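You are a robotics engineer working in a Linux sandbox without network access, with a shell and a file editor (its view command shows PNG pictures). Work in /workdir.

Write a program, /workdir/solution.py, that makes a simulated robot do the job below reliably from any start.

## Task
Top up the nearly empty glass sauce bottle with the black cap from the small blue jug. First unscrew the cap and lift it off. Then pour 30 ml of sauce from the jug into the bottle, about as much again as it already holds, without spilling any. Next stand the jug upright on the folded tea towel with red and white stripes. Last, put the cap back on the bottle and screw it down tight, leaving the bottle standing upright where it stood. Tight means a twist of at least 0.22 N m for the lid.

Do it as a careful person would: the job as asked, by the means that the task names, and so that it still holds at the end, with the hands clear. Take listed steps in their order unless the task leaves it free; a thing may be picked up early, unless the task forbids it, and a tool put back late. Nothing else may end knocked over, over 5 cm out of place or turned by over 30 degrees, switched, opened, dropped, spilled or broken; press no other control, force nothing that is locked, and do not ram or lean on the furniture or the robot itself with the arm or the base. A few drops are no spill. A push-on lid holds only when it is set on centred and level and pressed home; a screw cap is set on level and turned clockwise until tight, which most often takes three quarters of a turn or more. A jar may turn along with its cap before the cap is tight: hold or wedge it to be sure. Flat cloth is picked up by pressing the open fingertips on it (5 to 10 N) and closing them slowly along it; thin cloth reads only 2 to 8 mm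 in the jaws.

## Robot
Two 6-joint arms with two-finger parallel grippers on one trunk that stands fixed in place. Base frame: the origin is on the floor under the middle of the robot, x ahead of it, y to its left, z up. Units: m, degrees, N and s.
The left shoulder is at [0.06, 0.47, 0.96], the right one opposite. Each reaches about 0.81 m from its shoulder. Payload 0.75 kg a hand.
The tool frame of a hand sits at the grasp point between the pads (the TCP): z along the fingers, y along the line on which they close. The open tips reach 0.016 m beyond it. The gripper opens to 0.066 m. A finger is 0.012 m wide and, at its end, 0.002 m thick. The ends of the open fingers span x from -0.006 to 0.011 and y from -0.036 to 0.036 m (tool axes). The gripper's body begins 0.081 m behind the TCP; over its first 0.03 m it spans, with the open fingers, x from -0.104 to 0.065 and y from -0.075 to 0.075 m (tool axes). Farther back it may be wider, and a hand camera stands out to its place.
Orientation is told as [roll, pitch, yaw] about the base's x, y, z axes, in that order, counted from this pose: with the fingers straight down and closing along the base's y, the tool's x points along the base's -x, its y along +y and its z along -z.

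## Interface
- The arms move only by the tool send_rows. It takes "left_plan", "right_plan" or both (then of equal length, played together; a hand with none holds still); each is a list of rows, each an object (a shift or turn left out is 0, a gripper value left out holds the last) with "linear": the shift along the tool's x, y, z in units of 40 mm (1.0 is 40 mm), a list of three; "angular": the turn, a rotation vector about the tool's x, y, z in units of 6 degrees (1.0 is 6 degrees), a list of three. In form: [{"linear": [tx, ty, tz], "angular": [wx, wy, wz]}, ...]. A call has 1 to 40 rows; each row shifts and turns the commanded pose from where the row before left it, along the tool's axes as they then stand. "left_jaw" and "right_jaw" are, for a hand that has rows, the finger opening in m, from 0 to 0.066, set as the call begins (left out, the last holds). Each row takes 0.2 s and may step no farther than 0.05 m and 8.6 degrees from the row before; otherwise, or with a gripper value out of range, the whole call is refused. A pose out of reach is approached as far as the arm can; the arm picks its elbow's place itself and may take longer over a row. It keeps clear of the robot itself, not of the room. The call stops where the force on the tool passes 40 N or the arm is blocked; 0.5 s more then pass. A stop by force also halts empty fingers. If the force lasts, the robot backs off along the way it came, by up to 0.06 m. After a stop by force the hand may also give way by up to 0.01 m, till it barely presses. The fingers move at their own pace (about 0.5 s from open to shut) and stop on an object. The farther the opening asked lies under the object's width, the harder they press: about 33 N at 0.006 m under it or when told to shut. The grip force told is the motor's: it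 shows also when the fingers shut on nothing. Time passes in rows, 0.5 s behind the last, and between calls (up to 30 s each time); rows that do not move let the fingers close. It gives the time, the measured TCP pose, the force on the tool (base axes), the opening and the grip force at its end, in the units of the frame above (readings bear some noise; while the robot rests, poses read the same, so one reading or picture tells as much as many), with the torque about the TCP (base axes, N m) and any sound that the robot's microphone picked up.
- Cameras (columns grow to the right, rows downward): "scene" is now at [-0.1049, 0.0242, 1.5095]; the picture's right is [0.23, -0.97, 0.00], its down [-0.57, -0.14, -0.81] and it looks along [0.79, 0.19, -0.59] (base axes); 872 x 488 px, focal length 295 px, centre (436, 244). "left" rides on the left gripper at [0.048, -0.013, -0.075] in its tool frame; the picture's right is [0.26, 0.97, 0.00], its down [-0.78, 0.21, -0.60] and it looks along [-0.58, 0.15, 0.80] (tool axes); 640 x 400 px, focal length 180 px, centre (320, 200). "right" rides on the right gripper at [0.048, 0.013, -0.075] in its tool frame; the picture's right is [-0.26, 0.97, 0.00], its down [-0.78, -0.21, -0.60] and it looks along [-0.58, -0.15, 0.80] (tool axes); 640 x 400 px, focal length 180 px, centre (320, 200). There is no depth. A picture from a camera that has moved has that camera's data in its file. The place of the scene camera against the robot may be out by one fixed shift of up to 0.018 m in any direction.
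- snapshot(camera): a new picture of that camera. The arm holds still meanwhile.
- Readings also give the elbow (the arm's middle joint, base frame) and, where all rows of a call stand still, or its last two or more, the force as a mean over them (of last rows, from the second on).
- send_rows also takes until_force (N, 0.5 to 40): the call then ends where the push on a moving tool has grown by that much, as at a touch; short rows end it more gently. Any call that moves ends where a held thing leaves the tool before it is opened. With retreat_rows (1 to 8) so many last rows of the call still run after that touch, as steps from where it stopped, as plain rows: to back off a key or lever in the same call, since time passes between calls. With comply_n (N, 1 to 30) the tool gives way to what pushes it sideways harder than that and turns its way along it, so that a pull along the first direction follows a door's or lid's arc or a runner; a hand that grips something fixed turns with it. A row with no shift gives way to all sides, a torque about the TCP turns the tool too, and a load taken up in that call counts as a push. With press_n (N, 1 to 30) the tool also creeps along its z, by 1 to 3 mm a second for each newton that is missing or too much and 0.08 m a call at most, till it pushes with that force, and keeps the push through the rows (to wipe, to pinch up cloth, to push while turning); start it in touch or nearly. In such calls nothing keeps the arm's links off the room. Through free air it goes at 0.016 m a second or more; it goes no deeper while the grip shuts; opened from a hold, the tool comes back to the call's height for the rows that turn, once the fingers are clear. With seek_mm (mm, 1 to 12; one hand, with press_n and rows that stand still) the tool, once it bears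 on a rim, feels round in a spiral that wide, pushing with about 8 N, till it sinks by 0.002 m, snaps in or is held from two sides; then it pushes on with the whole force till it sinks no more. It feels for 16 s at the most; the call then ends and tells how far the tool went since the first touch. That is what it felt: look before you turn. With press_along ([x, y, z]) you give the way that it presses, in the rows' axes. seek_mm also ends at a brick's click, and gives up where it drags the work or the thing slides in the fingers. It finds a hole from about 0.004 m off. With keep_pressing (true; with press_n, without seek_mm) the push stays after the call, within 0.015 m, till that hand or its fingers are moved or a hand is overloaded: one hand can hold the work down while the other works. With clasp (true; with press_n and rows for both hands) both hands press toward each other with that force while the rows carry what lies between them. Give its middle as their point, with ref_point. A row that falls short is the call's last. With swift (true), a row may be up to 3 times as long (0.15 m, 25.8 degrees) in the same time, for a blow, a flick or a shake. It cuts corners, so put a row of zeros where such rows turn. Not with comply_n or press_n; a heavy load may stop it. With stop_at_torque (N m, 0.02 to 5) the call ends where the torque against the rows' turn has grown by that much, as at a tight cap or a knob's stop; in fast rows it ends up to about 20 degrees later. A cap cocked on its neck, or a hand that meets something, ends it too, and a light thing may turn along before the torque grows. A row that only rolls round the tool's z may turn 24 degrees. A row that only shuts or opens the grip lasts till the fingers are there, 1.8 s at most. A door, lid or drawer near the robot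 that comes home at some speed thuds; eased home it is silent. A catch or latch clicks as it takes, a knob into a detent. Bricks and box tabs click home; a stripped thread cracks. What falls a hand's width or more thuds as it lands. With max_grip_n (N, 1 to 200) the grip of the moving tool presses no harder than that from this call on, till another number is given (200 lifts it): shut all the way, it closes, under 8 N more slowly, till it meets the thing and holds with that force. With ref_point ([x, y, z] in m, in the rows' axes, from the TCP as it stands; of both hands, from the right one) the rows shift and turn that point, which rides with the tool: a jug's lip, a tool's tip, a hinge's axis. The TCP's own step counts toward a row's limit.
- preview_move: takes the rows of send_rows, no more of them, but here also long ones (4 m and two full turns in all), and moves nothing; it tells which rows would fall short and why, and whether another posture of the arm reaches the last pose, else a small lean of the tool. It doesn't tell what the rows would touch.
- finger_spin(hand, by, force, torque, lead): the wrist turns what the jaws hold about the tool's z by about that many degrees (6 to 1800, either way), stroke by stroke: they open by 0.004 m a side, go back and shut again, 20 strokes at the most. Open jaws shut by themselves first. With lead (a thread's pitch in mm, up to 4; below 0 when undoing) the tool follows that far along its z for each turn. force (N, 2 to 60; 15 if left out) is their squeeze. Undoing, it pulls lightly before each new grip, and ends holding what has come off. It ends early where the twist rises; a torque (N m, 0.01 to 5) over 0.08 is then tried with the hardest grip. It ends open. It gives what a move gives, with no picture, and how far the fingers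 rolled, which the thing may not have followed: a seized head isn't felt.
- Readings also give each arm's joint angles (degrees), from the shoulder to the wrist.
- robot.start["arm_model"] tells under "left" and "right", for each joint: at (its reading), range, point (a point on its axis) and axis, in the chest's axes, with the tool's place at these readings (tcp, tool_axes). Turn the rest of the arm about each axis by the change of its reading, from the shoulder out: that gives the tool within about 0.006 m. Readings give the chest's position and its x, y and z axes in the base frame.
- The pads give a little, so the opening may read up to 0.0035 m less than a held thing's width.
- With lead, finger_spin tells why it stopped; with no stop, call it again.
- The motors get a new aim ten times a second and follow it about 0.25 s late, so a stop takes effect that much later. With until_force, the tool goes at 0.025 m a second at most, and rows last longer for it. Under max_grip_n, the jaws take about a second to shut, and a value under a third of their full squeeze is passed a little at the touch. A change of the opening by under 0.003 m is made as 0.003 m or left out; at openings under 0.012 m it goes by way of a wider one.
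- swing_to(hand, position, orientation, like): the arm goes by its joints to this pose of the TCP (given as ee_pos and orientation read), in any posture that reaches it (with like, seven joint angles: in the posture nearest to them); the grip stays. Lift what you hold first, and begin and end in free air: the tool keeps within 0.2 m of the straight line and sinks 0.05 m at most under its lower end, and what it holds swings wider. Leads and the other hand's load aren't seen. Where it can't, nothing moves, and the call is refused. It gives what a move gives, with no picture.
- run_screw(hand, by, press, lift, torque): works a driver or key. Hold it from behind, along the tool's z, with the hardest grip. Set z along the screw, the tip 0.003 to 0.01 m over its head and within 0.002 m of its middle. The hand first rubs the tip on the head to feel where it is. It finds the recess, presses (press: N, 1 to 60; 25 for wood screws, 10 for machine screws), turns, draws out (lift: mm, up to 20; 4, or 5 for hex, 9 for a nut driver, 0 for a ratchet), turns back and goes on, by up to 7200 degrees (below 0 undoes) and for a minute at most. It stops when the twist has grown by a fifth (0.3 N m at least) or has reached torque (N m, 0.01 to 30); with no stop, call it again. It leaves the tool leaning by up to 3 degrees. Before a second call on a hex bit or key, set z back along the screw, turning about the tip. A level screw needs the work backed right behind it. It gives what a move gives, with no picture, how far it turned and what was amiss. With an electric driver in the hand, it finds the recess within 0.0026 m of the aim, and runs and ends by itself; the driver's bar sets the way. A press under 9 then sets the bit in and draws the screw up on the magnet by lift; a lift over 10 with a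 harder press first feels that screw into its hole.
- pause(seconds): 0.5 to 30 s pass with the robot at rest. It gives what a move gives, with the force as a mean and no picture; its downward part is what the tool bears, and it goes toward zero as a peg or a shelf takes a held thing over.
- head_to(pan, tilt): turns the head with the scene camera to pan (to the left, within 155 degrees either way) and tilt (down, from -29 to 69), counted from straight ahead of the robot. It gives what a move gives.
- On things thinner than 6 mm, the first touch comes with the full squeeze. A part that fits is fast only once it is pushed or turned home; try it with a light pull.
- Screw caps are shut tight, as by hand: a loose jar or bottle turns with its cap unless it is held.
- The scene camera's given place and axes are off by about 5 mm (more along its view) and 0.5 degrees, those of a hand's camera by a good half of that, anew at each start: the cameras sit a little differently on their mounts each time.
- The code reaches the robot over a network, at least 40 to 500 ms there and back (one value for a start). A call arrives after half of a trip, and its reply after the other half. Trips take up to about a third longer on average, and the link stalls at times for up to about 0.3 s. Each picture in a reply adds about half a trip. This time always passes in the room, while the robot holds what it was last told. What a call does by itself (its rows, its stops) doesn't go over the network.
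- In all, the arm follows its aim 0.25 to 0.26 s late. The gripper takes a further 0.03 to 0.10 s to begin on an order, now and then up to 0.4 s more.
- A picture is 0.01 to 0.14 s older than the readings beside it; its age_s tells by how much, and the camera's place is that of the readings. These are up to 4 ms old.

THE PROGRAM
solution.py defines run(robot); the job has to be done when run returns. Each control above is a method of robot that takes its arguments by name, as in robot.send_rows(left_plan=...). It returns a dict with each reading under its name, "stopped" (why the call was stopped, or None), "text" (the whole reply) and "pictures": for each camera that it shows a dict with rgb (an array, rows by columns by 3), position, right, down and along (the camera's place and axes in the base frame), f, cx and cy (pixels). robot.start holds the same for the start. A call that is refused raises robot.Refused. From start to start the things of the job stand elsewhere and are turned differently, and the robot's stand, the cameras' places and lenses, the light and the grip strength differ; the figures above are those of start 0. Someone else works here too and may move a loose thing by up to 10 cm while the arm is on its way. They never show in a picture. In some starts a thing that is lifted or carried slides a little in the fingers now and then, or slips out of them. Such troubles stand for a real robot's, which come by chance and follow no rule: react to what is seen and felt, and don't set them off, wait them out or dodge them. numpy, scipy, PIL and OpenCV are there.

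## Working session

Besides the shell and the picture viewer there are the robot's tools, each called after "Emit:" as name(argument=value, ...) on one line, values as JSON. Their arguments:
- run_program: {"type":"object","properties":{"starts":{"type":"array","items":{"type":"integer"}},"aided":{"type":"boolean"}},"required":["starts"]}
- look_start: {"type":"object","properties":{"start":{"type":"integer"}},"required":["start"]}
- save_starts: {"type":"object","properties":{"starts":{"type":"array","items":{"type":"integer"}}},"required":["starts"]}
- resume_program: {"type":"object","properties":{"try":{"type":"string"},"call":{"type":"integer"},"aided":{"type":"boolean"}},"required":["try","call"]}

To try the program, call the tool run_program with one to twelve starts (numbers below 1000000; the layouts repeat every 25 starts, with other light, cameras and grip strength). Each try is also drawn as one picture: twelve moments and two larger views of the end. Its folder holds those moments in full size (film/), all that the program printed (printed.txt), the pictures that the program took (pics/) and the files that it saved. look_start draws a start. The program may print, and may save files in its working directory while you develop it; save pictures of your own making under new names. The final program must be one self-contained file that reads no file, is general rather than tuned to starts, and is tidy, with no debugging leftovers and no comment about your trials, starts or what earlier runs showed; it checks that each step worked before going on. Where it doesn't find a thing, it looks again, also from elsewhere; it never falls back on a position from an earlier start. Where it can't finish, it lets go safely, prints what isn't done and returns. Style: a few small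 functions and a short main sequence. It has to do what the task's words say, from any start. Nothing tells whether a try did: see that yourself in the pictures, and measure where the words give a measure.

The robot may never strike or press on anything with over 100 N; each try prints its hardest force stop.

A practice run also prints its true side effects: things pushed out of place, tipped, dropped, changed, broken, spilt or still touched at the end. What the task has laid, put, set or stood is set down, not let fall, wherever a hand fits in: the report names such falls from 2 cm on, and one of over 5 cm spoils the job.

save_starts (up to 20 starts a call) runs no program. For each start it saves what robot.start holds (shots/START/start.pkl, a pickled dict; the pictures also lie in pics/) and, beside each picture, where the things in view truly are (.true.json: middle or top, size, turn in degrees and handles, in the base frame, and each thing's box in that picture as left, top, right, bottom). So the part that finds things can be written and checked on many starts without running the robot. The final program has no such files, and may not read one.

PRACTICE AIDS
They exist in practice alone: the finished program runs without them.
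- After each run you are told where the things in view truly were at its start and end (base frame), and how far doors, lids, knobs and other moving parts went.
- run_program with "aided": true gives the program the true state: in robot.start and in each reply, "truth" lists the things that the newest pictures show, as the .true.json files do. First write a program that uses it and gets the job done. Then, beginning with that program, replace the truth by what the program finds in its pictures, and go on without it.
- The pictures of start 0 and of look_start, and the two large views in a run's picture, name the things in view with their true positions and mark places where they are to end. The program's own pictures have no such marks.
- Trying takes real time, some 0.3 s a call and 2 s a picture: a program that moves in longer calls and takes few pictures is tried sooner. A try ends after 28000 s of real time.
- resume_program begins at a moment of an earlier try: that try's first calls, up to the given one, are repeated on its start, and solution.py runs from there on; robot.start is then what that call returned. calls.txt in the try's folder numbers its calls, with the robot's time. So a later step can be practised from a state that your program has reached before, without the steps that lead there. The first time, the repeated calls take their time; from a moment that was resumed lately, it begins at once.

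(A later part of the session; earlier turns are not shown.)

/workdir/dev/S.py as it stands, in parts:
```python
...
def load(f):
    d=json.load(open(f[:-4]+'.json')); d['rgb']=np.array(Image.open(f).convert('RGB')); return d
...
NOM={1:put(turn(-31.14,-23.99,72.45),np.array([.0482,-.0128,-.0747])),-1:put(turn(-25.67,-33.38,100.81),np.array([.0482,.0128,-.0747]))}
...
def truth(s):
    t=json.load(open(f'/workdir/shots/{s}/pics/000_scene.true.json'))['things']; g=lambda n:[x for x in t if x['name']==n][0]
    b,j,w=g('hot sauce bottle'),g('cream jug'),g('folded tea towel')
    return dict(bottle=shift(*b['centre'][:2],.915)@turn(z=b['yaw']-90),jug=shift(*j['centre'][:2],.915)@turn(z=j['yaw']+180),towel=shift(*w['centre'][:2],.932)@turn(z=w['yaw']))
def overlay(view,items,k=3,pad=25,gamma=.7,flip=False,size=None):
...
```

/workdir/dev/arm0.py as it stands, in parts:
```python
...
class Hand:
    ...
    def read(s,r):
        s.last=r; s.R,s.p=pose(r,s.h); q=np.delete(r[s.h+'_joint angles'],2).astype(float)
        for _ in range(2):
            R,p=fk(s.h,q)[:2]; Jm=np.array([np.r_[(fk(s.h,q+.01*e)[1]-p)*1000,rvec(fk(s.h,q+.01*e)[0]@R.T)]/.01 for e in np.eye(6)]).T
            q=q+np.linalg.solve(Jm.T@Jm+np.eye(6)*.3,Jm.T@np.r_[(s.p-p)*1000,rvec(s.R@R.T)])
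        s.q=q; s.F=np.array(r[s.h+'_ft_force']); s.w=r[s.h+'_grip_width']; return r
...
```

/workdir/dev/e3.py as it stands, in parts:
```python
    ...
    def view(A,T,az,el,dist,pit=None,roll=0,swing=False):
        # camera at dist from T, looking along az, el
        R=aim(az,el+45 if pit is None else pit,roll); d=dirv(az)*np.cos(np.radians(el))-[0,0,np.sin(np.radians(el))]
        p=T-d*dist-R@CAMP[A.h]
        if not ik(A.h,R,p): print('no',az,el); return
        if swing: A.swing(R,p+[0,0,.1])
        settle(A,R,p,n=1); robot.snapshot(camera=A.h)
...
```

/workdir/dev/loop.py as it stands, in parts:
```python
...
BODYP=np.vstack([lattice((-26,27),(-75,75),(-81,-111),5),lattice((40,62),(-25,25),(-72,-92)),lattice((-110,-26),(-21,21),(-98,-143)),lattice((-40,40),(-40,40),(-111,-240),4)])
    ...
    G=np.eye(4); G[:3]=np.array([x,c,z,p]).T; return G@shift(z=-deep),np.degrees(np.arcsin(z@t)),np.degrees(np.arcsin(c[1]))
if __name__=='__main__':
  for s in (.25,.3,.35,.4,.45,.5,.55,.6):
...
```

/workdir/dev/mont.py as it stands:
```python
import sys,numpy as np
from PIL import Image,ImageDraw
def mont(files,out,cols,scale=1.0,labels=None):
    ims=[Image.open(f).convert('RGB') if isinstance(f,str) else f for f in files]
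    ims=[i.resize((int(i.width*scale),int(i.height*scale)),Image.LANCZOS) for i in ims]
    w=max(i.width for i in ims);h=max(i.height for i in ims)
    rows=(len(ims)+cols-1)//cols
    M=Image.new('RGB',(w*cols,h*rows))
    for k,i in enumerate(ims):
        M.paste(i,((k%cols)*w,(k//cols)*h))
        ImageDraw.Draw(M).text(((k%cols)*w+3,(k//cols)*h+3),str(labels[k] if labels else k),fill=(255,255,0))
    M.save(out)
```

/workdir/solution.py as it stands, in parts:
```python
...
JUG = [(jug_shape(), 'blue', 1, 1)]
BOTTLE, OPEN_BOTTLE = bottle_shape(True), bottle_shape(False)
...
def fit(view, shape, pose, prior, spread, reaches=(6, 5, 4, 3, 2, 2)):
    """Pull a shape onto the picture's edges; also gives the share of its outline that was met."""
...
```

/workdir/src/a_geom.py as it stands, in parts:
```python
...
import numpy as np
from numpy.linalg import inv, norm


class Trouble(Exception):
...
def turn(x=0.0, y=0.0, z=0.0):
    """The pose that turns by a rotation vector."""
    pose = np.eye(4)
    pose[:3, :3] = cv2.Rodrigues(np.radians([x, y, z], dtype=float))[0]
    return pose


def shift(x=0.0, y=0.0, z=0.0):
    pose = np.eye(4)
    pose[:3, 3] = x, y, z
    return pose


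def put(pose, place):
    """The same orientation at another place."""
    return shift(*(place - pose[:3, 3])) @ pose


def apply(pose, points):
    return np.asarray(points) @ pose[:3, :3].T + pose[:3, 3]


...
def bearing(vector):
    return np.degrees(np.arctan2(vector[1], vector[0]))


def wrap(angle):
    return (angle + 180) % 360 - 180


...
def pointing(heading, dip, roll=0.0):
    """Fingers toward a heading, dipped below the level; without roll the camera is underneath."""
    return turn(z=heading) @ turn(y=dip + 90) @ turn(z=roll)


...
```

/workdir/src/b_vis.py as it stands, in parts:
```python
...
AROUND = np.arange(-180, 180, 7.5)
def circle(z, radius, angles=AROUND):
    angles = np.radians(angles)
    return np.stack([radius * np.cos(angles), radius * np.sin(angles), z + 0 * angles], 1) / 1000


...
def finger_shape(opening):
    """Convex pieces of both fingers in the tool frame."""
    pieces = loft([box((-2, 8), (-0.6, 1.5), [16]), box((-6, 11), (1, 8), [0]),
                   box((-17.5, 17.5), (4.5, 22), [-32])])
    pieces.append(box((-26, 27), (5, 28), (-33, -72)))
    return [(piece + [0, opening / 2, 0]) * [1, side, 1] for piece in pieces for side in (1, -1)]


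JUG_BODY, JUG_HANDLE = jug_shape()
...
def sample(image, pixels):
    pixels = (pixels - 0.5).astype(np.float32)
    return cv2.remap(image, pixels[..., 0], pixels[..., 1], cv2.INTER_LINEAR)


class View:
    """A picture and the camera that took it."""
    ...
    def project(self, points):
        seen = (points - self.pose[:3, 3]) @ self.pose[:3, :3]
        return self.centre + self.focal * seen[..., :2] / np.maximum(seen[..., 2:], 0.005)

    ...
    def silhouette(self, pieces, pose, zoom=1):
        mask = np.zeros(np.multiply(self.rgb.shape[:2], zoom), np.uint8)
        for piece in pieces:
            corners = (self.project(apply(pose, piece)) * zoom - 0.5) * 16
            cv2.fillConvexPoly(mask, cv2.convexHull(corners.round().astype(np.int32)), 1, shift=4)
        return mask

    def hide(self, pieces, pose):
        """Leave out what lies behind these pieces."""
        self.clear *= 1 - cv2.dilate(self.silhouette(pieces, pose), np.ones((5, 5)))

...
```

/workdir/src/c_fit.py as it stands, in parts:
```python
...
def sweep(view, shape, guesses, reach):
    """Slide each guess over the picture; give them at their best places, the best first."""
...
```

```bash
cd /workdir; cat > src/d_scene.py <<'E'
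# ---------------------------------------------------------------- the counter

COUNTER, CELL = 0.915, 0.005
GRID = np.stack(np.mgrid[0.2:0.9:CELL, -0.6:0.7:CELL, COUNTER:1], -1)[:, :, 0]


def search(view, shape, step=0.09):
    """Where a shape stands on the counter, and how well it fits there."""
    def best(poses):
        return max((fit([view], shape, pose, pose, [0.02, 0.02, 1e-4, 0.05, 0.05, 30], (4, 3, 3, 2, 2)) for pose in poses),
                   key=lambda found: found[1])

    guesses = [shift(x, y, COUNTER) @ turn(z=yaw)
               for x, y, yaw in product(np.arange(0.3, 0.8, step), np.arange(-0.4, 0.5, step), range(0, 360, 45))]
    picks = []
    for pose in sweep(view, shape, guesses, int(step * view.focal)):
        sight = apply(pose, [0, 0, 0.07]) - view.pose[:3, 3]
        pose = shift(*sight * (COUNTER - pose[2, 3]) / sight[2]) @ pose
        if sum(norm((pose - other)[:3, 3]) < 0.04 for other in picks) < 2:
            picks.append(pose)
    pose = best(picks[:24])[0]
    return best(pose @ turn(z=yaw) for yaw in range(0, 360, 15))


def disc(radius):
    return cv2.getStructuringElement(cv2.MORPH_ELLIPSE, (2 * int(radius) + 1,) * 2)


def largest_patch(mask):
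    _, labels, stats, _ = cv2.connectedComponentsWithStats(mask.astype(np.uint8), connectivity=4)
    return labels == 1 + np.append(stats[1:, cv2.CC_STAT_AREA], 0).argmax()


def hull(mask):
    filled = np.zeros(mask.shape, np.uint8)
    if mask.any():
        cv2.fillConvexPoly(filled, cv2.convexHull(np.argwhere(mask.T).astype(np.int32)), 1)
    return filled > 0


def find_towel(view):
    """The cells that the striped towel covers."""
    red, green, blue = cv2.split(sample(view.rgb, view.project(GRID + [0, 0, 0.015])))
    stripes = ((red > 2 * green) & (green - blue < 0.2 * (red - green)) & (red > 50)).astype(np.uint8)
    cloth = cv2.morphologyEx(cv2.morphologyEx(stripes, cv2.MORPH_CLOSE, disc(3)), cv2.MORPH_OPEN, disc(4))
    return hull(largest_patch(cloth))


def height_map(view, towel):
    """How tall something may be in each cell without hiding bare counter, and the cells that are bare."""
    smooth = cv2.medianBlur(view.rgb, 5)
    red, green, blue = cv2.split(smooth)
    rough = cv2.morphologyEx(np.sqrt(smooth + 4), cv2.MORPH_GRADIENT, disc(1)).max(2) > 1.5
    coloured = (np.abs(red - blue) > 0.2 * green + 10) | (np.abs(red - green) > 0.2 * green + 8)
    busy = cv2.morphologyEx((rough | coloured).astype(np.uint8), cv2.MORPH_CLOSE, disc(view.focal / 90))
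    if towel.any():
        cv2.fillConvexPoly(busy, cv2.convexHull(view.project(GRID[towel]).astype(np.int32)), 0)
    hidden = np.cumprod([sample(busy, view.project(GRID + [0, 0, z])) for z in np.arange(0, 0.25, 0.01)], 0)
    bare = (hidden[0] == 0) & (sample(view.clear, view.project(GRID)) > 0)
    on_counter = np.maximum.accumulate(hull(largest_patch(bare) | towel), 0)
    return np.maximum(0.01 * hidden.sum(0), 0.017 * towel) * on_counter, bare & on_counter & ~towel
E
cd dev; python3 - <<'E'
s=open('S.py').read()
s=s.replace("jug=shift(*j['centre'][:2],.915)@turn(z=j['yaw']+180),","jug=shift(*j['centre'][:2],.915)@turn(z=j['yaw']+180)@shift(.018),")
open('S.py','w').write(s)
E
cat > tscene.py <<'E'
from S import *
import sys,time
for s in eval(sys.argv[1]):
    v=View(load(f'/workdir/shots/{s}/pics/000_scene.png')); t=truth(s); out=[s]; t0=time.time()
    for n,sh in (('jug',JUG),('bottle',BOTTLE)):
        T,q=search(v,sh)
        out+=[n,((T-t[n])[:2,3]*1000).round(),'yaw %4.0f q %.2f'%(wrap(bearing(T[:3,0])-bearing(t[n][:3,0])),q)]
    w=find_towel(v); out+=['towel',((GRID[w].mean(0)-t['towel'][:3,3])[:2]*1000).round(),w.sum(),'%.0fs'%(time.time()-t0)]
    print(*out,flush=True)
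E
cat > tmap.py <<'E'
from S import *
import sys
ims=[]
for s in eval(sys.argv[1]):
    v=View(load(f'/workdir/shots/{s}/pics/000_scene.png')); w=find_towel(v); h,bare=height_map(v,w)
    a=sample(v.rgb,v.project(GRID)); b=np.dstack([h*1000,bare*120.,w*200.])
    ims+=[Image.fromarray(x[::-1,::-1].clip(0,255).astype(np.uint8)).resize((390,210),Image.NEAREST) for x in (255*(a/255)**.6,b)]
mont(ims,'/tmp/a.png',4,labels=[x for s in eval(sys.argv[1]) for x in (s,'')])
E
(python3 tscene.py "range(0,20)" > /tmp/o1 & python3 tscene.py "range(20,40)" > /tmp/o2; wait); cat /tmp/o1 /tmp/o2; python3 tmap.py "[0,3,9,10,15,21,34,16,5,12]"
```

```text
0 jug [-19.  -7.] yaw   -0 q 0.57 bottle [-26.  -4.] yaw    1 q 0.32 towel [-25.   5.] 1349 10s
1 jug [-15.   1.] yaw    1 q 0.57 bottle [-21.   3.] yaw   -7 q 0.50 towel [-22.   9.] 1337 10s
2 jug [-20.   5.] yaw    0 q 0.59 bottle [-21.   7.] yaw    3 q 0.42 towel [-36.  14.] 1223 9s
3 jug [1. 9.] yaw    3 q 0.56 bottle [ 1. 13.] yaw    2 q 0.36 towel [-8.  8.] 1331 10s
4 jug [-3. -4.] yaw   -0 q 0.50 bottle [-6. -6.] yaw   -2 q 0.40 towel [-22.  -3.] 1140 9s
5 jug [-22.  -4.] yaw    2 q 0.54 bottle [-27.  -2.] yaw   10 q 0.42 towel [-33.   2.] 1216 8s
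6 jug [-4.  2.] yaw    0 q 0.62 bottle [-10.   0.] yaw   -5 q 0.45 towel [-13.  13.] 1228 9s
7 jug [-3. 15.] yaw   -0 q 0.59 bottle [-6. 14.] yaw   -4 q 0.53 towel [-13.  20.] 1292 8s
8 jug [-15.  12.] yaw    1 q 0.49 bottle [-15.  11.] yaw   -2 q 0.41 towel [-32.  14.] 1281 8s
9 jug [-2.  8.] yaw   -1 q 0.62 bottle [-5.  7.] yaw    4 q 0.45 towel [-15.  18.] 1269 7s
10 jug [-11.  -2.] yaw -130 q 0.50 bottle [-12.  -4.] yaw    6 q 0.41 towel [-21.  11.] 1286 7s
11 jug [6. 7.] yaw   -0 q 0.56 bottle [3. 8.] yaw   -4 q 0.41 towel [-3. 11.] 1344 7s
12 jug [-13. -17.] yaw    0 q 0.58 bottle [-14. -14.] yaw    3 q 0.40 towel [-22. -10.] 1267 8s
13 jug [16.  1.] yaw    1 q 0.58 bottle [13. -2.] yaw    0 q 0.42 towel [-0.  5.] 1287 7s
14 jug [-14.  -1.] yaw    0 q 0.60 bottle [-14.  -2.] yaw    6 q 0.37 towel [-28.   5.] 1195 7s
15 jug [-11. -10.] yaw    0 q 0.53 bottle [-7. -7.] yaw   -9 q 0.44 towel [-18.  -1.] 1215 7s
16 jug [-19.   3.] yaw    0 q 0.58 bottle [-25.   6.] yaw  -45 q 0.41 towel [-21.  14.] 1266 7s
17 jug [-2. -4.] yaw    1 q 0.61 bottle [-0. -2.] yaw   -6 q 0.43 towel [-7. 10.] 1161 8s
18 jug [-0. -4.] yaw   -1 q 0.55 bottle [-4. -5.] yaw    2 q 0.44 towel [-18.   5.] 1300 7s
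19 jug [17.  5.] yaw    2 q 0.54 bottle [13.  3.] yaw  -16 q 0.39 towel [11.  5.] 1385 10s
20 jug [ -8. -15.] yaw   -0 q 0.54 bottle [-12. -15.] yaw    1 q 0.37 towel [-25.  -6.] 1265 11s
21 jug [-15. -11.] yaw    0 q 0.63 bottle [-20. -13.] yaw    5 q 0.32 towel [-22. -10.] 1308 9s
22 jug [-3. -5.] yaw    2 q 0.53 bottle [-9. -1.] yaw    2 q 0.39 towel [-20.   8.] 1221 10s
23 jug [-16.  -0.] yaw   -0 q 0.56 bottle [-22.   4.] yaw   -9 q 0.44 towel [-26.  13.] 1286 8s
24 jug [-10.  -6.] yaw    0 q 0.56 bottle [-14.  -4.] yaw   -1 q 0.44 towel [-15.   1.] 1357 10s
25 jug [-26.  -9.] yaw    1 q 0.60 bottle [-30.  -6.] yaw    5 q 0.42 towel [-27.  -1.] 1309 9s
26 jug [-11.  -2.] yaw   -1 q 0.61 bottle [-16.  -3.] yaw   -6 q 0.52 towel [-25.   3.] 1347 9s
27 jug [-2. -0.] yaw    0 q 0.64 bottle [-2.  2.] yaw    7 q 0.43 towel [-15.   9.] 1220 9s
28 jug [-7. -3.] yaw    1 q 0.56 bottle [-13.  -1.] yaw   -3 q 0.42 towel [-15.   0.] 1353 7s
29 jug [-4. -4.] yaw    1 q 0.52 bottle [-8. -6.] yaw    5 q 0.42 towel [-18.  -4.] 1330 7s
30 jug [ 10. -13.] yaw   -0 q 0.52 bottle [  7. -13.] yaw    4 q 0.39 towel [-11. -11.] 1263 7s
31 jug [3. 8.] yaw   -2 q 0.49 bottle [2. 7.] yaw   -2 q 0.42 towel [-9. 14.] 1229 8s
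32 jug [-23.   4.] yaw   -0 q 0.62 bottle [-27.   4.] yaw   -7 q 0.51 towel [-31.  10.] 1288 7s
33 jug [-16. -14.] yaw   -0 q 0.54 bottle [-16. -14.] yaw   -6 q 0.47 towel [-29.  -9.] 1253 7s
34 jug [-22.  -6.] yaw   -1 q 0.59 bottle [-22.  -4.] yaw    4 q 0.38 towel [-31.   8.] 1237 7s
35 jug [-10.   2.] yaw -129 q 0.51 bottle [-7.  1.] yaw   -8 q 0.40 towel [-16.  23.] 1233 7s
36 jug [-6. -6.] yaw   -0 q 0.57 bottle [-9. -6.] yaw   -5 q 0.43 towel [-17.  -2.] 1333 8s
37 jug [ -5. -16.] yaw   -0 q 0.60 bottle [ -7. -12.] yaw    3 q 0.38 towel [-11.  -9.] 1328 7s
38 jug [ -2. -10.] yaw    0 q 0.60 bottle [ -4. -11.] yaw   -1 q 0.40 towel [-17.  -3.] 1261 11s
39 jug [-17.   3.] yaw   -0 q 0.58 bottle [-17.   2.] yaw    4 q 0.35 towel [-35.   7.] 1258 10s
```

View /tmp/a.png

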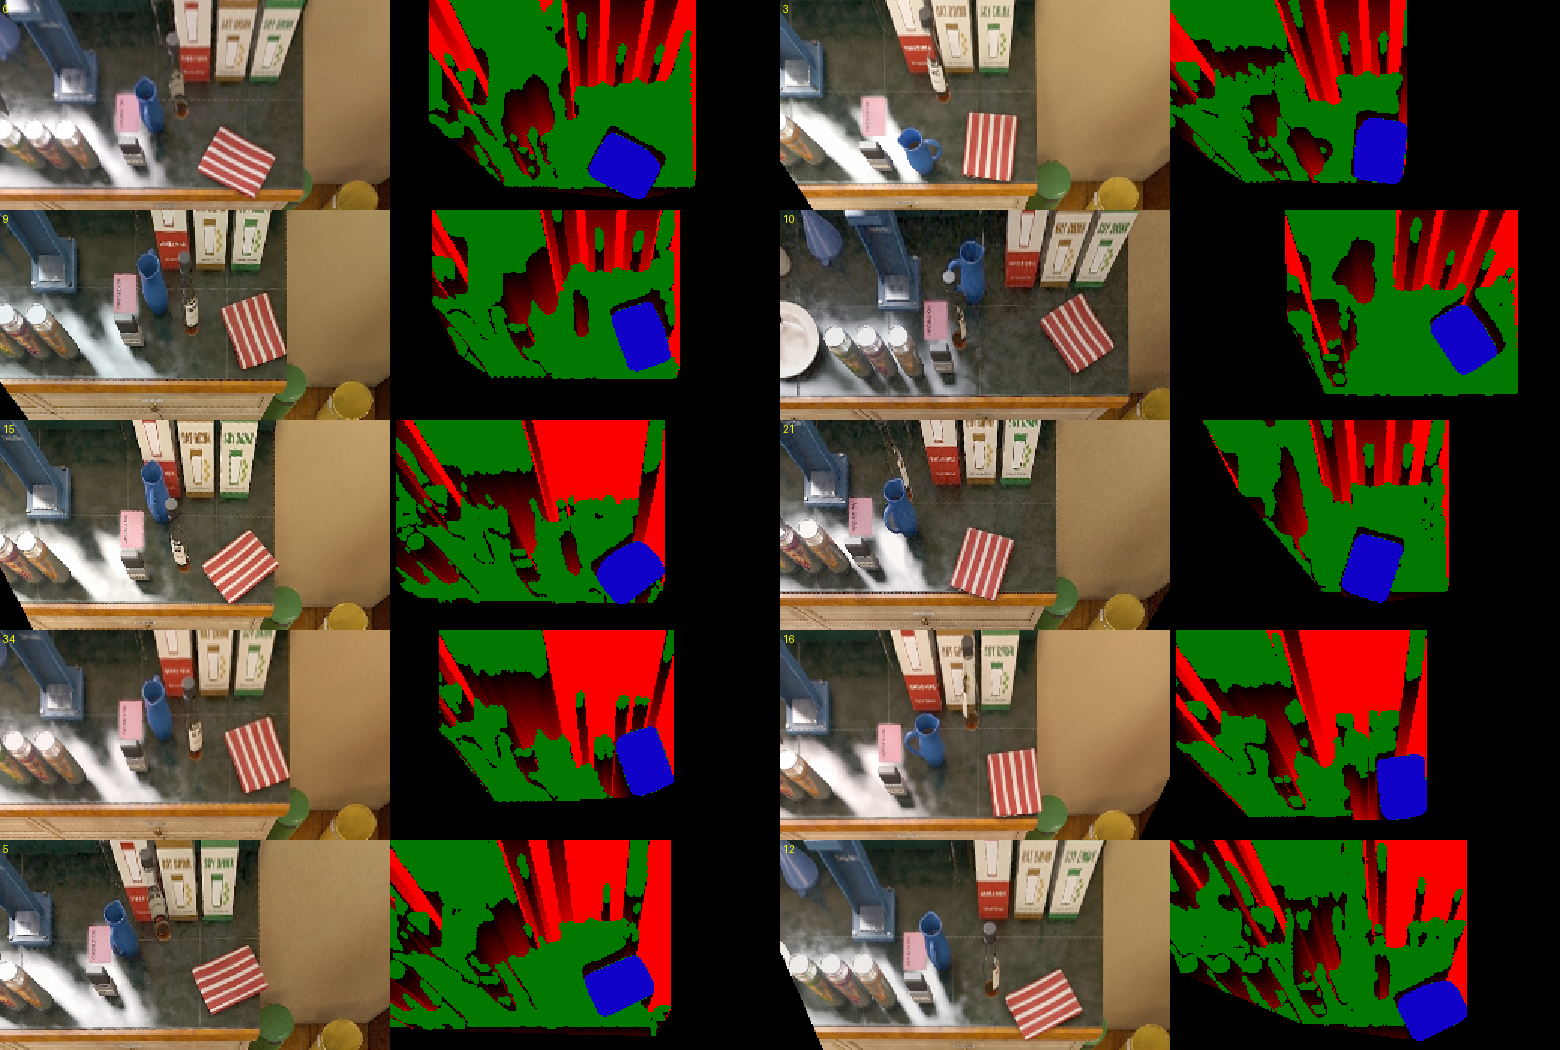

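```bash
cd /workdir; python3 - <<'E'
s=open('src/d_scene.py').read()
s=s[:s.index('def largest_patch')]+'''def patches(mask):
    """For each pixel of a mask, the area of the patch that it belongs to."""
    _, labels, stats, _ = cv2.connectedComponentsWithStats(mask.astype(np.uint8), connectivity=4)
    return stats[labels, cv2.CC_STAT_AREA] * mask


def largest_patch(mask):
    areas = patches(mask)
    return areas >= max(areas.max(), 1)


def hull(mask):
    filled = np.zeros(mask.shape, np.uint8)
    if mask.any():
        cv2.fillConvexPoly(filled, cv2.convexHull(np.argwhere(mask.T).astype(np.int32)), 1)
    return filled > 0


def find_towel(view):
    """The cells that the striped towel covers."""
    red, green, blue = cv2.split(sample(view.rgb, view.project(GRID + [0, 0, 0.008])))
    stripes = ((red > 2 * green) & (green - blue < 0.2 * (red - green)) & (red > 50)).astype(np.uint8)
    cloth = cv2.morphologyEx(cv2.morphologyEx(stripes, cv2.MORPH_CLOSE, disc(3)), cv2.MORPH_OPEN, disc(4))
    return cv2.dilate(hull(largest_patch(cloth)).astype(np.uint8), disc(1)) > 0


def bare_pixels(view):
    """Where the picture is smooth and colourless, as the counter is."""
    smooth = cv2.medianBlur(view.rgb, 5)
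    rough = cv2.morphologyEx(np.sqrt(smooth + 4), cv2.MORPH_GRADIENT, disc(1)).max(2) > 1.5
    coloured = np.ptp(smooth, axis=2) > 0.33 * smooth.max(2) + 12
    busy = cv2.morphologyEx((rough | coloured).astype(np.uint8), cv2.MORPH_CLOSE, disc(2))
    return (patches(busy == 0) > (0.08 * view.focal) ** 2).astype(np.uint8)


class Survey:
    """The room on and over the counter, from a picture; the things left out count as gone."""

    def __init__(self, view, *left_out):
        self.towel, bare = find_towel(view), bare_pixels(view)
        cloth = view.silhouette([GRID[self.towel]], shift(z=0.008)) if self.towel.any() else 0 * bare
        bare |= cv2.dilate(cloth, disc(5))
        for shape, pose in left_out:
            bare |= cv2.dilate(view.silhouette([piece for part in shape for piece in part[0]], pose), disc(5))
        hidden = np.cumprod([1 - sample(bare, view.project(GRID + [0, 0, z])) for z in np.arange(0, 0.25, 0.01)], 0) > 0
        hidden &= np.maximum.accumulate(hull(~hidden[0]), 0)
        hidden[:2] |= self.towel
        self.floor = largest_patch(sample(bare, view.project(GRID)) > 0)
        self.air = distance_transform_edt(~hidden, (0.01, CELL, CELL))
        self.ground = distance_transform_edt(self.floor & ~self.towel, CELL)

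    def cells(self, points):
        return tuple(np.clip((points - GRID[0, 0])[..., :2] / CELL + 0.5, 0, np.subtract(GRID.shape[:2], 1)).astype(int).T)

    def room(self, place):
        """How far the counter is bare around a place."""
        return self.ground[self.cells(place)]

    def gap(self, points):
        """How near the points come to anything that stands on the counter."""
        levels = np.clip((points[:, 2] - COUNTER) / 0.01, 0, None)
        layers = np.minimum(levels.astype(int), len(self.air) - 1)
        return np.hypot(self.air[(layers, *self.cells(points))], 0.01 * (levels - layers)).min()
'''
open('src/d_scene.py','w').write(s)
s=open('src/a_geom.py').read()
s=s.replace("from numpy.linalg import inv, norm\n","from numpy.linalg import inv, norm\nfrom scipy.ndimage import distance_transform_edt\n")
open('src/a_geom.py','w').write(s)
E
cd dev; cat > cache.py <<'E'
from S import *
import sys
for s in eval(sys.argv[1]):
    v=View(load(f'/workdir/shots/{s}/pics/000_scene.png')); pickle.dump((search(v,BOTTLE)[0],search(v,JUG)[0]),open(f'/workdir/shots/{s}/found.pkl','wb'))
E
(python3 cache.py "range(0,20)" & python3 cache.py "range(20,40)"; wait)
cat > tmap.py <<'E'
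from S import *
import sys
ims=[]
for s in eval(sys.argv[1]):
    v=View(load(f'/workdir/shots/{s}/pics/000_scene.png')); B,J=pickle.load(open(f'/workdir/shots/{s}/found.pkl','rb')); M=Survey(v,(BOTTLE,B),(JUG,J))
    a=sample(v.rgb,v.project(GRID)); b=np.dstack([(M.air==0).sum(0)*10,(M.ground>0)*60+M.ground*1500,M.towel*200.])
    ims+=[Image.fromarray(x[::-1,::-1].clip(0,255).astype(np.uint8)).resize((390,210),Image.NEAREST) for x in (255*(a/255)**.6,b)]
mont(ims,'/tmp/a.png',4,labels=[x for s in eval(sys.argv[1]) for x in (s,'')])
E
python3 tmap.py "[0,3,9,10,15,21,34,16,5,12]"
```

```text
(no output)
```

View /tmp/a.png

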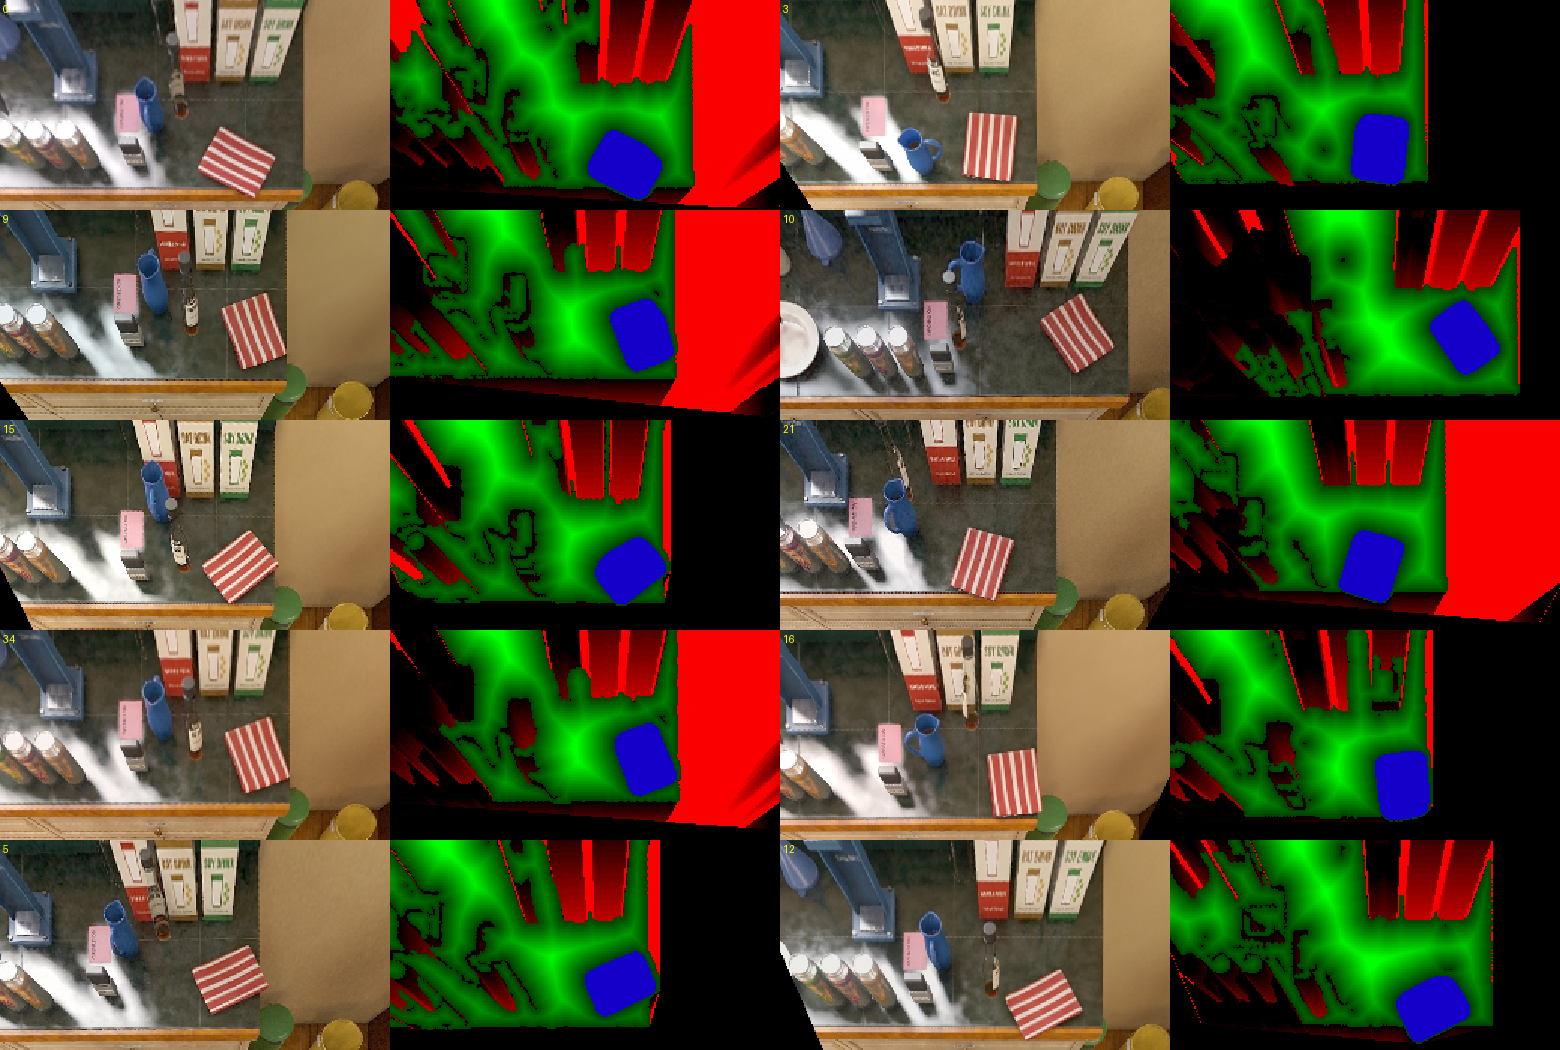

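```bash
cd /workdir; python3 - <<'E'
s=open('src/d_scene.py').read()
s=s.replace("coloured = np.ptp(smooth, axis=2) > 0.33 * smooth.max(2) + 12","coloured = (np.ptp(smooth, axis=2) > 0.33 * smooth.max(2) + 12) | (smooth[..., 0] > 1.25 * smooth[..., 1] + 8)")
a=s.index("class Survey"); b=s.index("    def cells")
s=s[:a]+'''class Survey:
    """The room on and over the counter: a thing can only stand as tall as hides no bare counter."""

    def __init__(self, view, jug=None):
        """With the jug's pose, the jug counts as gone."""
        self.towel, bare = find_towel(view), bare_pixels(view)
        if self.towel.any():
            bare |= cv2.dilate(view.silhouette([GRID[self.towel]], shift(z=0.008)), disc(5))
        gone = 0 * bare if jug is None else cv2.dilate(view.silhouette(JUG_BODY + JUG_HANDLE, jug), disc(5))
        columns = np.array([sample(bare + 2 * gone, view.project(GRID + [0, 0, z])) for z in np.arange(0, 0.25, 0.01)])
        hidden = np.logical_and.accumulate(columns % 2 == 0) & (columns == 0)
        hidden = np.logical_or.accumulate(hidden[::-1])[::-1]
        floor = largest_patch((columns[0] > 0) & ~hidden[0])
        hidden &= np.logical_or.accumulate(np.logical_or.accumulate(hull(floor), 0), 1)
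        hidden[:2] |= self.towel
        self.air = distance_transform_edt(~hidden, (0.01, CELL, CELL))
        self.ground = distance_transform_edt(floor & ~self.towel, CELL)

'''+s[b:]
s=s.replace("""        hidden = np.logical_and.accumulate(columns % 2 == 0) & (columns == 0)
""","""        hidden = np.logical_and.accumulate(columns % 2 == 0) & (columns == 0)
""")
open('src/d_scene.py','w').write(s)
E
cd dev; sed -i 's/Survey(v,(BOTTLE,B),(JUG,J))/Survey(v,J)/' tmap.py; python3 tmap.py "[0,3,9,10,15,21,34,16,5,12,2,4]"
```

```text
(no output)
```

View /tmp/a.png

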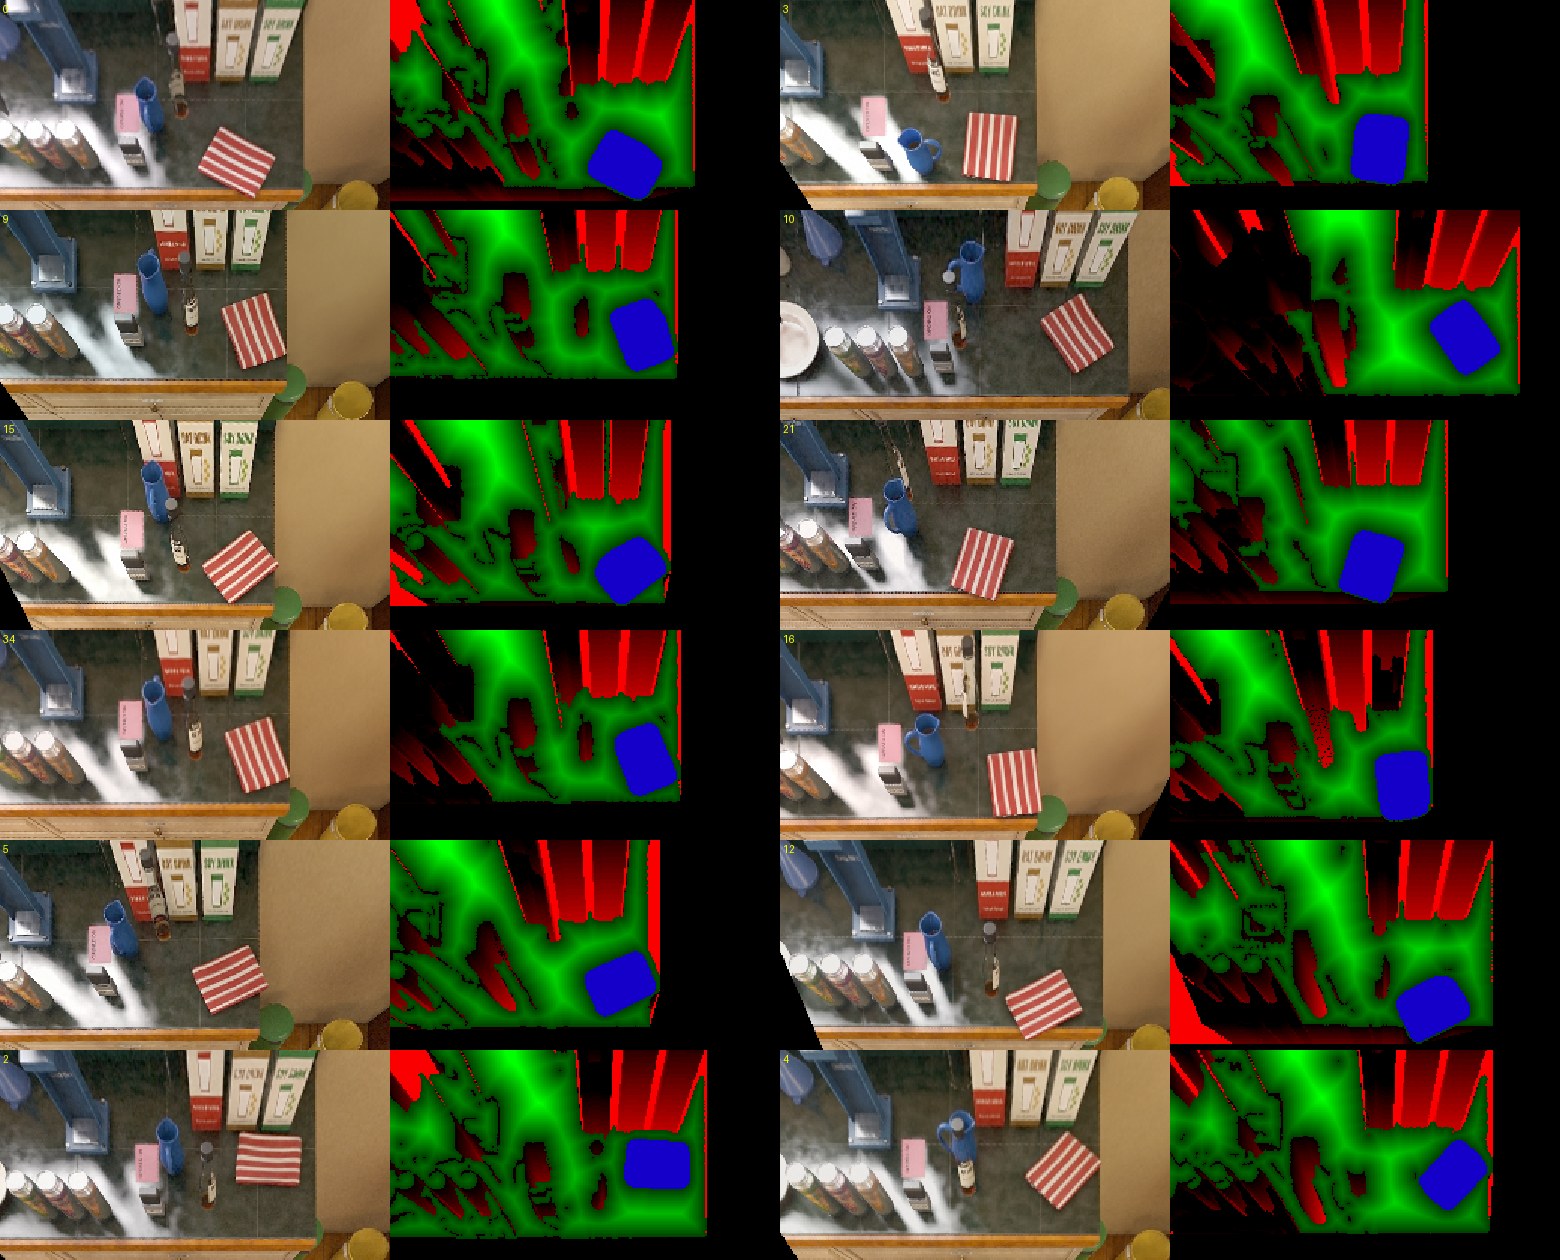

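```bash
cd /workdir; python3 - <<'E'
s=open('src/d_scene.py').read()
s=s.replace("""    coloured = (np.ptp(smooth, axis=2) > 0.33 * smooth.max(2) + 12) | (smooth[..., 0] > 1.25 * smooth[..., 1] + 8)
""","""    red, green, blue = cv2.split(smooth)
    coloured = (red > 1.25 * green + 8) | (blue > 1.35 * red + 12) | (np.ptp(smooth, axis=2) > 0.33 * smooth.max(2) + 12)
""").replace("(0.08 * view.focal)","(0.11 * view.focal)")
s=s.replace("""np.logical_or.accumulate(hull(floor), 0), 1)""","""np.logical_or.accumulate(distance_transform_edt(hull(floor)) > 5, 0), 1)""")
open('src/d_scene.py','w').write(s)
E
cd dev; cat > obs.py <<'E'
from loop import *
pic=load('/workdir/shots/0/pics/000_left.png'); EYE=NOM[1]
v=View(pic); v.pose=EYE.copy(); v.hide(finger_shape(.029),np.eye(4)); v.hide(CAP,shift(z=.0045)@turn(x=180)@shift(z=-.171)); v.clear[360:]=0
free=cv2.distanceTransform(v.clear.astype(np.uint8),cv2.DIST_L2,3)
LIP=np.array([.0385,0,.1])
def jugat(th): return shift(-.003,0,.183)@turn(y=th)@shift(*-LIP)
key=np.vstack([circle(151,15,AROUND[::8]),circle(4,22,AROUND[::8]),circle(45,22,AROUND[::8]),[[0,0,.185]]])
jp=np.vstack([apply(jugat(t),np.vstack([circle(z,r,AROUND[::4]) for z,r in((0,26),(37,37),(77,29),(100,31))])) for t in (35,65)])
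def score(az,d,h,de,dip,roll):
    T=pointing(az+180+de,dip,roll); c=np.array([d*np.cos(np.radians(az)),d*np.sin(np.radians(az)),h]); T=put(T,c-T[:3,:3]@EYE[:3,3]); v.pose=T@EYE
    k=sample(free,v.project(key)[None]).min(); j=(sample(free,v.project(jp)[None])>5).mean(); return k,j,apply(T,BODYP)[:,2].min(),T
if __name__=='__main__':
  ims=[]
  for az in (110,-110):
    R=[]
    for d,h,de,dip,roll in product((.15,),(.15,),range(-60,61,10),range(-20,61,10),range(-180,180,20)):
        k,j,low,T=score(az,d,h,de,dip,roll); R.append((min(k/30,j,1),k,j,low,(d,h,de,dip,roll)))
    R.sort(key=lambda r:-r[0]-r[3])
    for r in R[:12]: print(az,np.round(r[:4],3),r[4])
    for r in R[:3]:
        score(az,*r[4]); a=np.dstack([v.clear*200]*3); a[v.silhouette(JUG[0][0],jugat(55))>0,2]=255; a[v.silhouette(JUG[0][0],jugat(55))>0,0]*=.3; a[v.silhouette(BOTTLE[2][0]+BOTTLE[0][0][:18],np.eye(4))>0,1]*=.3; ims.append(Image.fromarray(a.astype(np.uint8)[::-1,::-1]))
  mont(ims,'/tmp/a.png',3,.6)
E
python3 obs.py
```

```text
110 [ 0.594 19.13   0.594  0.082] (0.15, 0.15, 0, 20, 100)
110 [ 0.521 26.292  0.521  0.089] (0.15, 0.15, 0, 30, 100)
110 [ 0.458 15.28   0.458  0.078] (0.15, 0.15, 10, 10, 100)
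110 [ 0.458 13.739  0.51   0.074] (0.15, 0.15, 10, 30, 120)
110 [ 0.427 27.062  0.427  0.082] (0.15, 0.15, 10, 20, 100)
110 [ 0.406 31.754  0.406  0.097] (0.15, 0.15, 0, 40, 100)
110 [ 0.406 26.243  0.406  0.089] (0.15, 0.15, 10, 30, 100)
110 [ 0.394 11.818  0.51   0.087] (0.15, 0.15, -10, 10, -60)
110 [ 0.417 19.637  0.417  0.062] (0.15, 0.15, -10, -10, -80)
110 [ 0.375 16.603  0.375  0.067] (0.15, 0.15, -10, 0, -80)
110 [0.29  8.714 0.354 0.134] (0.15, 0.15, 20, 40, 40)
110 [ 0.354 28.129  0.354  0.07 ] (0.15, 0.15, -10, 10, -80)
-110 [ 0.573 23.962  0.573  0.051] (0.15, 0.15, 0, 0, -100)
-110 [ 0.469 18.488  0.469  0.078] (0.15, 0.15, 10, 10, 100)
-110 [ 0.479 34.589  0.479  0.067] (0.15, 0.15, 0, 0, -80)
-110 [ 0.448 29.486  0.448  0.07 ] (0.15, 0.15, 0, 10, -80)
-110 [ 0.427 29.523  0.427  0.082] (0.15, 0.15, 10, 20, 100)
-110 [ 0.404 12.127  0.646  0.103] (0.15, 0.15, 10, 30, 80)
-110 [ 0.427 22.98   0.427  0.074] (0.15, 0.15, 0, 20, -80)
-110 [ 0.443 13.282  0.573  0.046] (0.15, 0.15, 0, -10, -100)
-110 [ 0.435 13.054  0.438  0.053] (0.15, 0.15, -10, 10, -100)
-110 [ 0.344 10.455  0.344  0.128] (0.15, 0.15, -20, 40, -20)
-110 [ 0.375 14.176  0.375  0.081] (0.15, 0.15, 0, 30, -80)
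-110 [ 0.375 15.378  0.375  0.067] (0.15, 0.15, -10, 0, -80)
```

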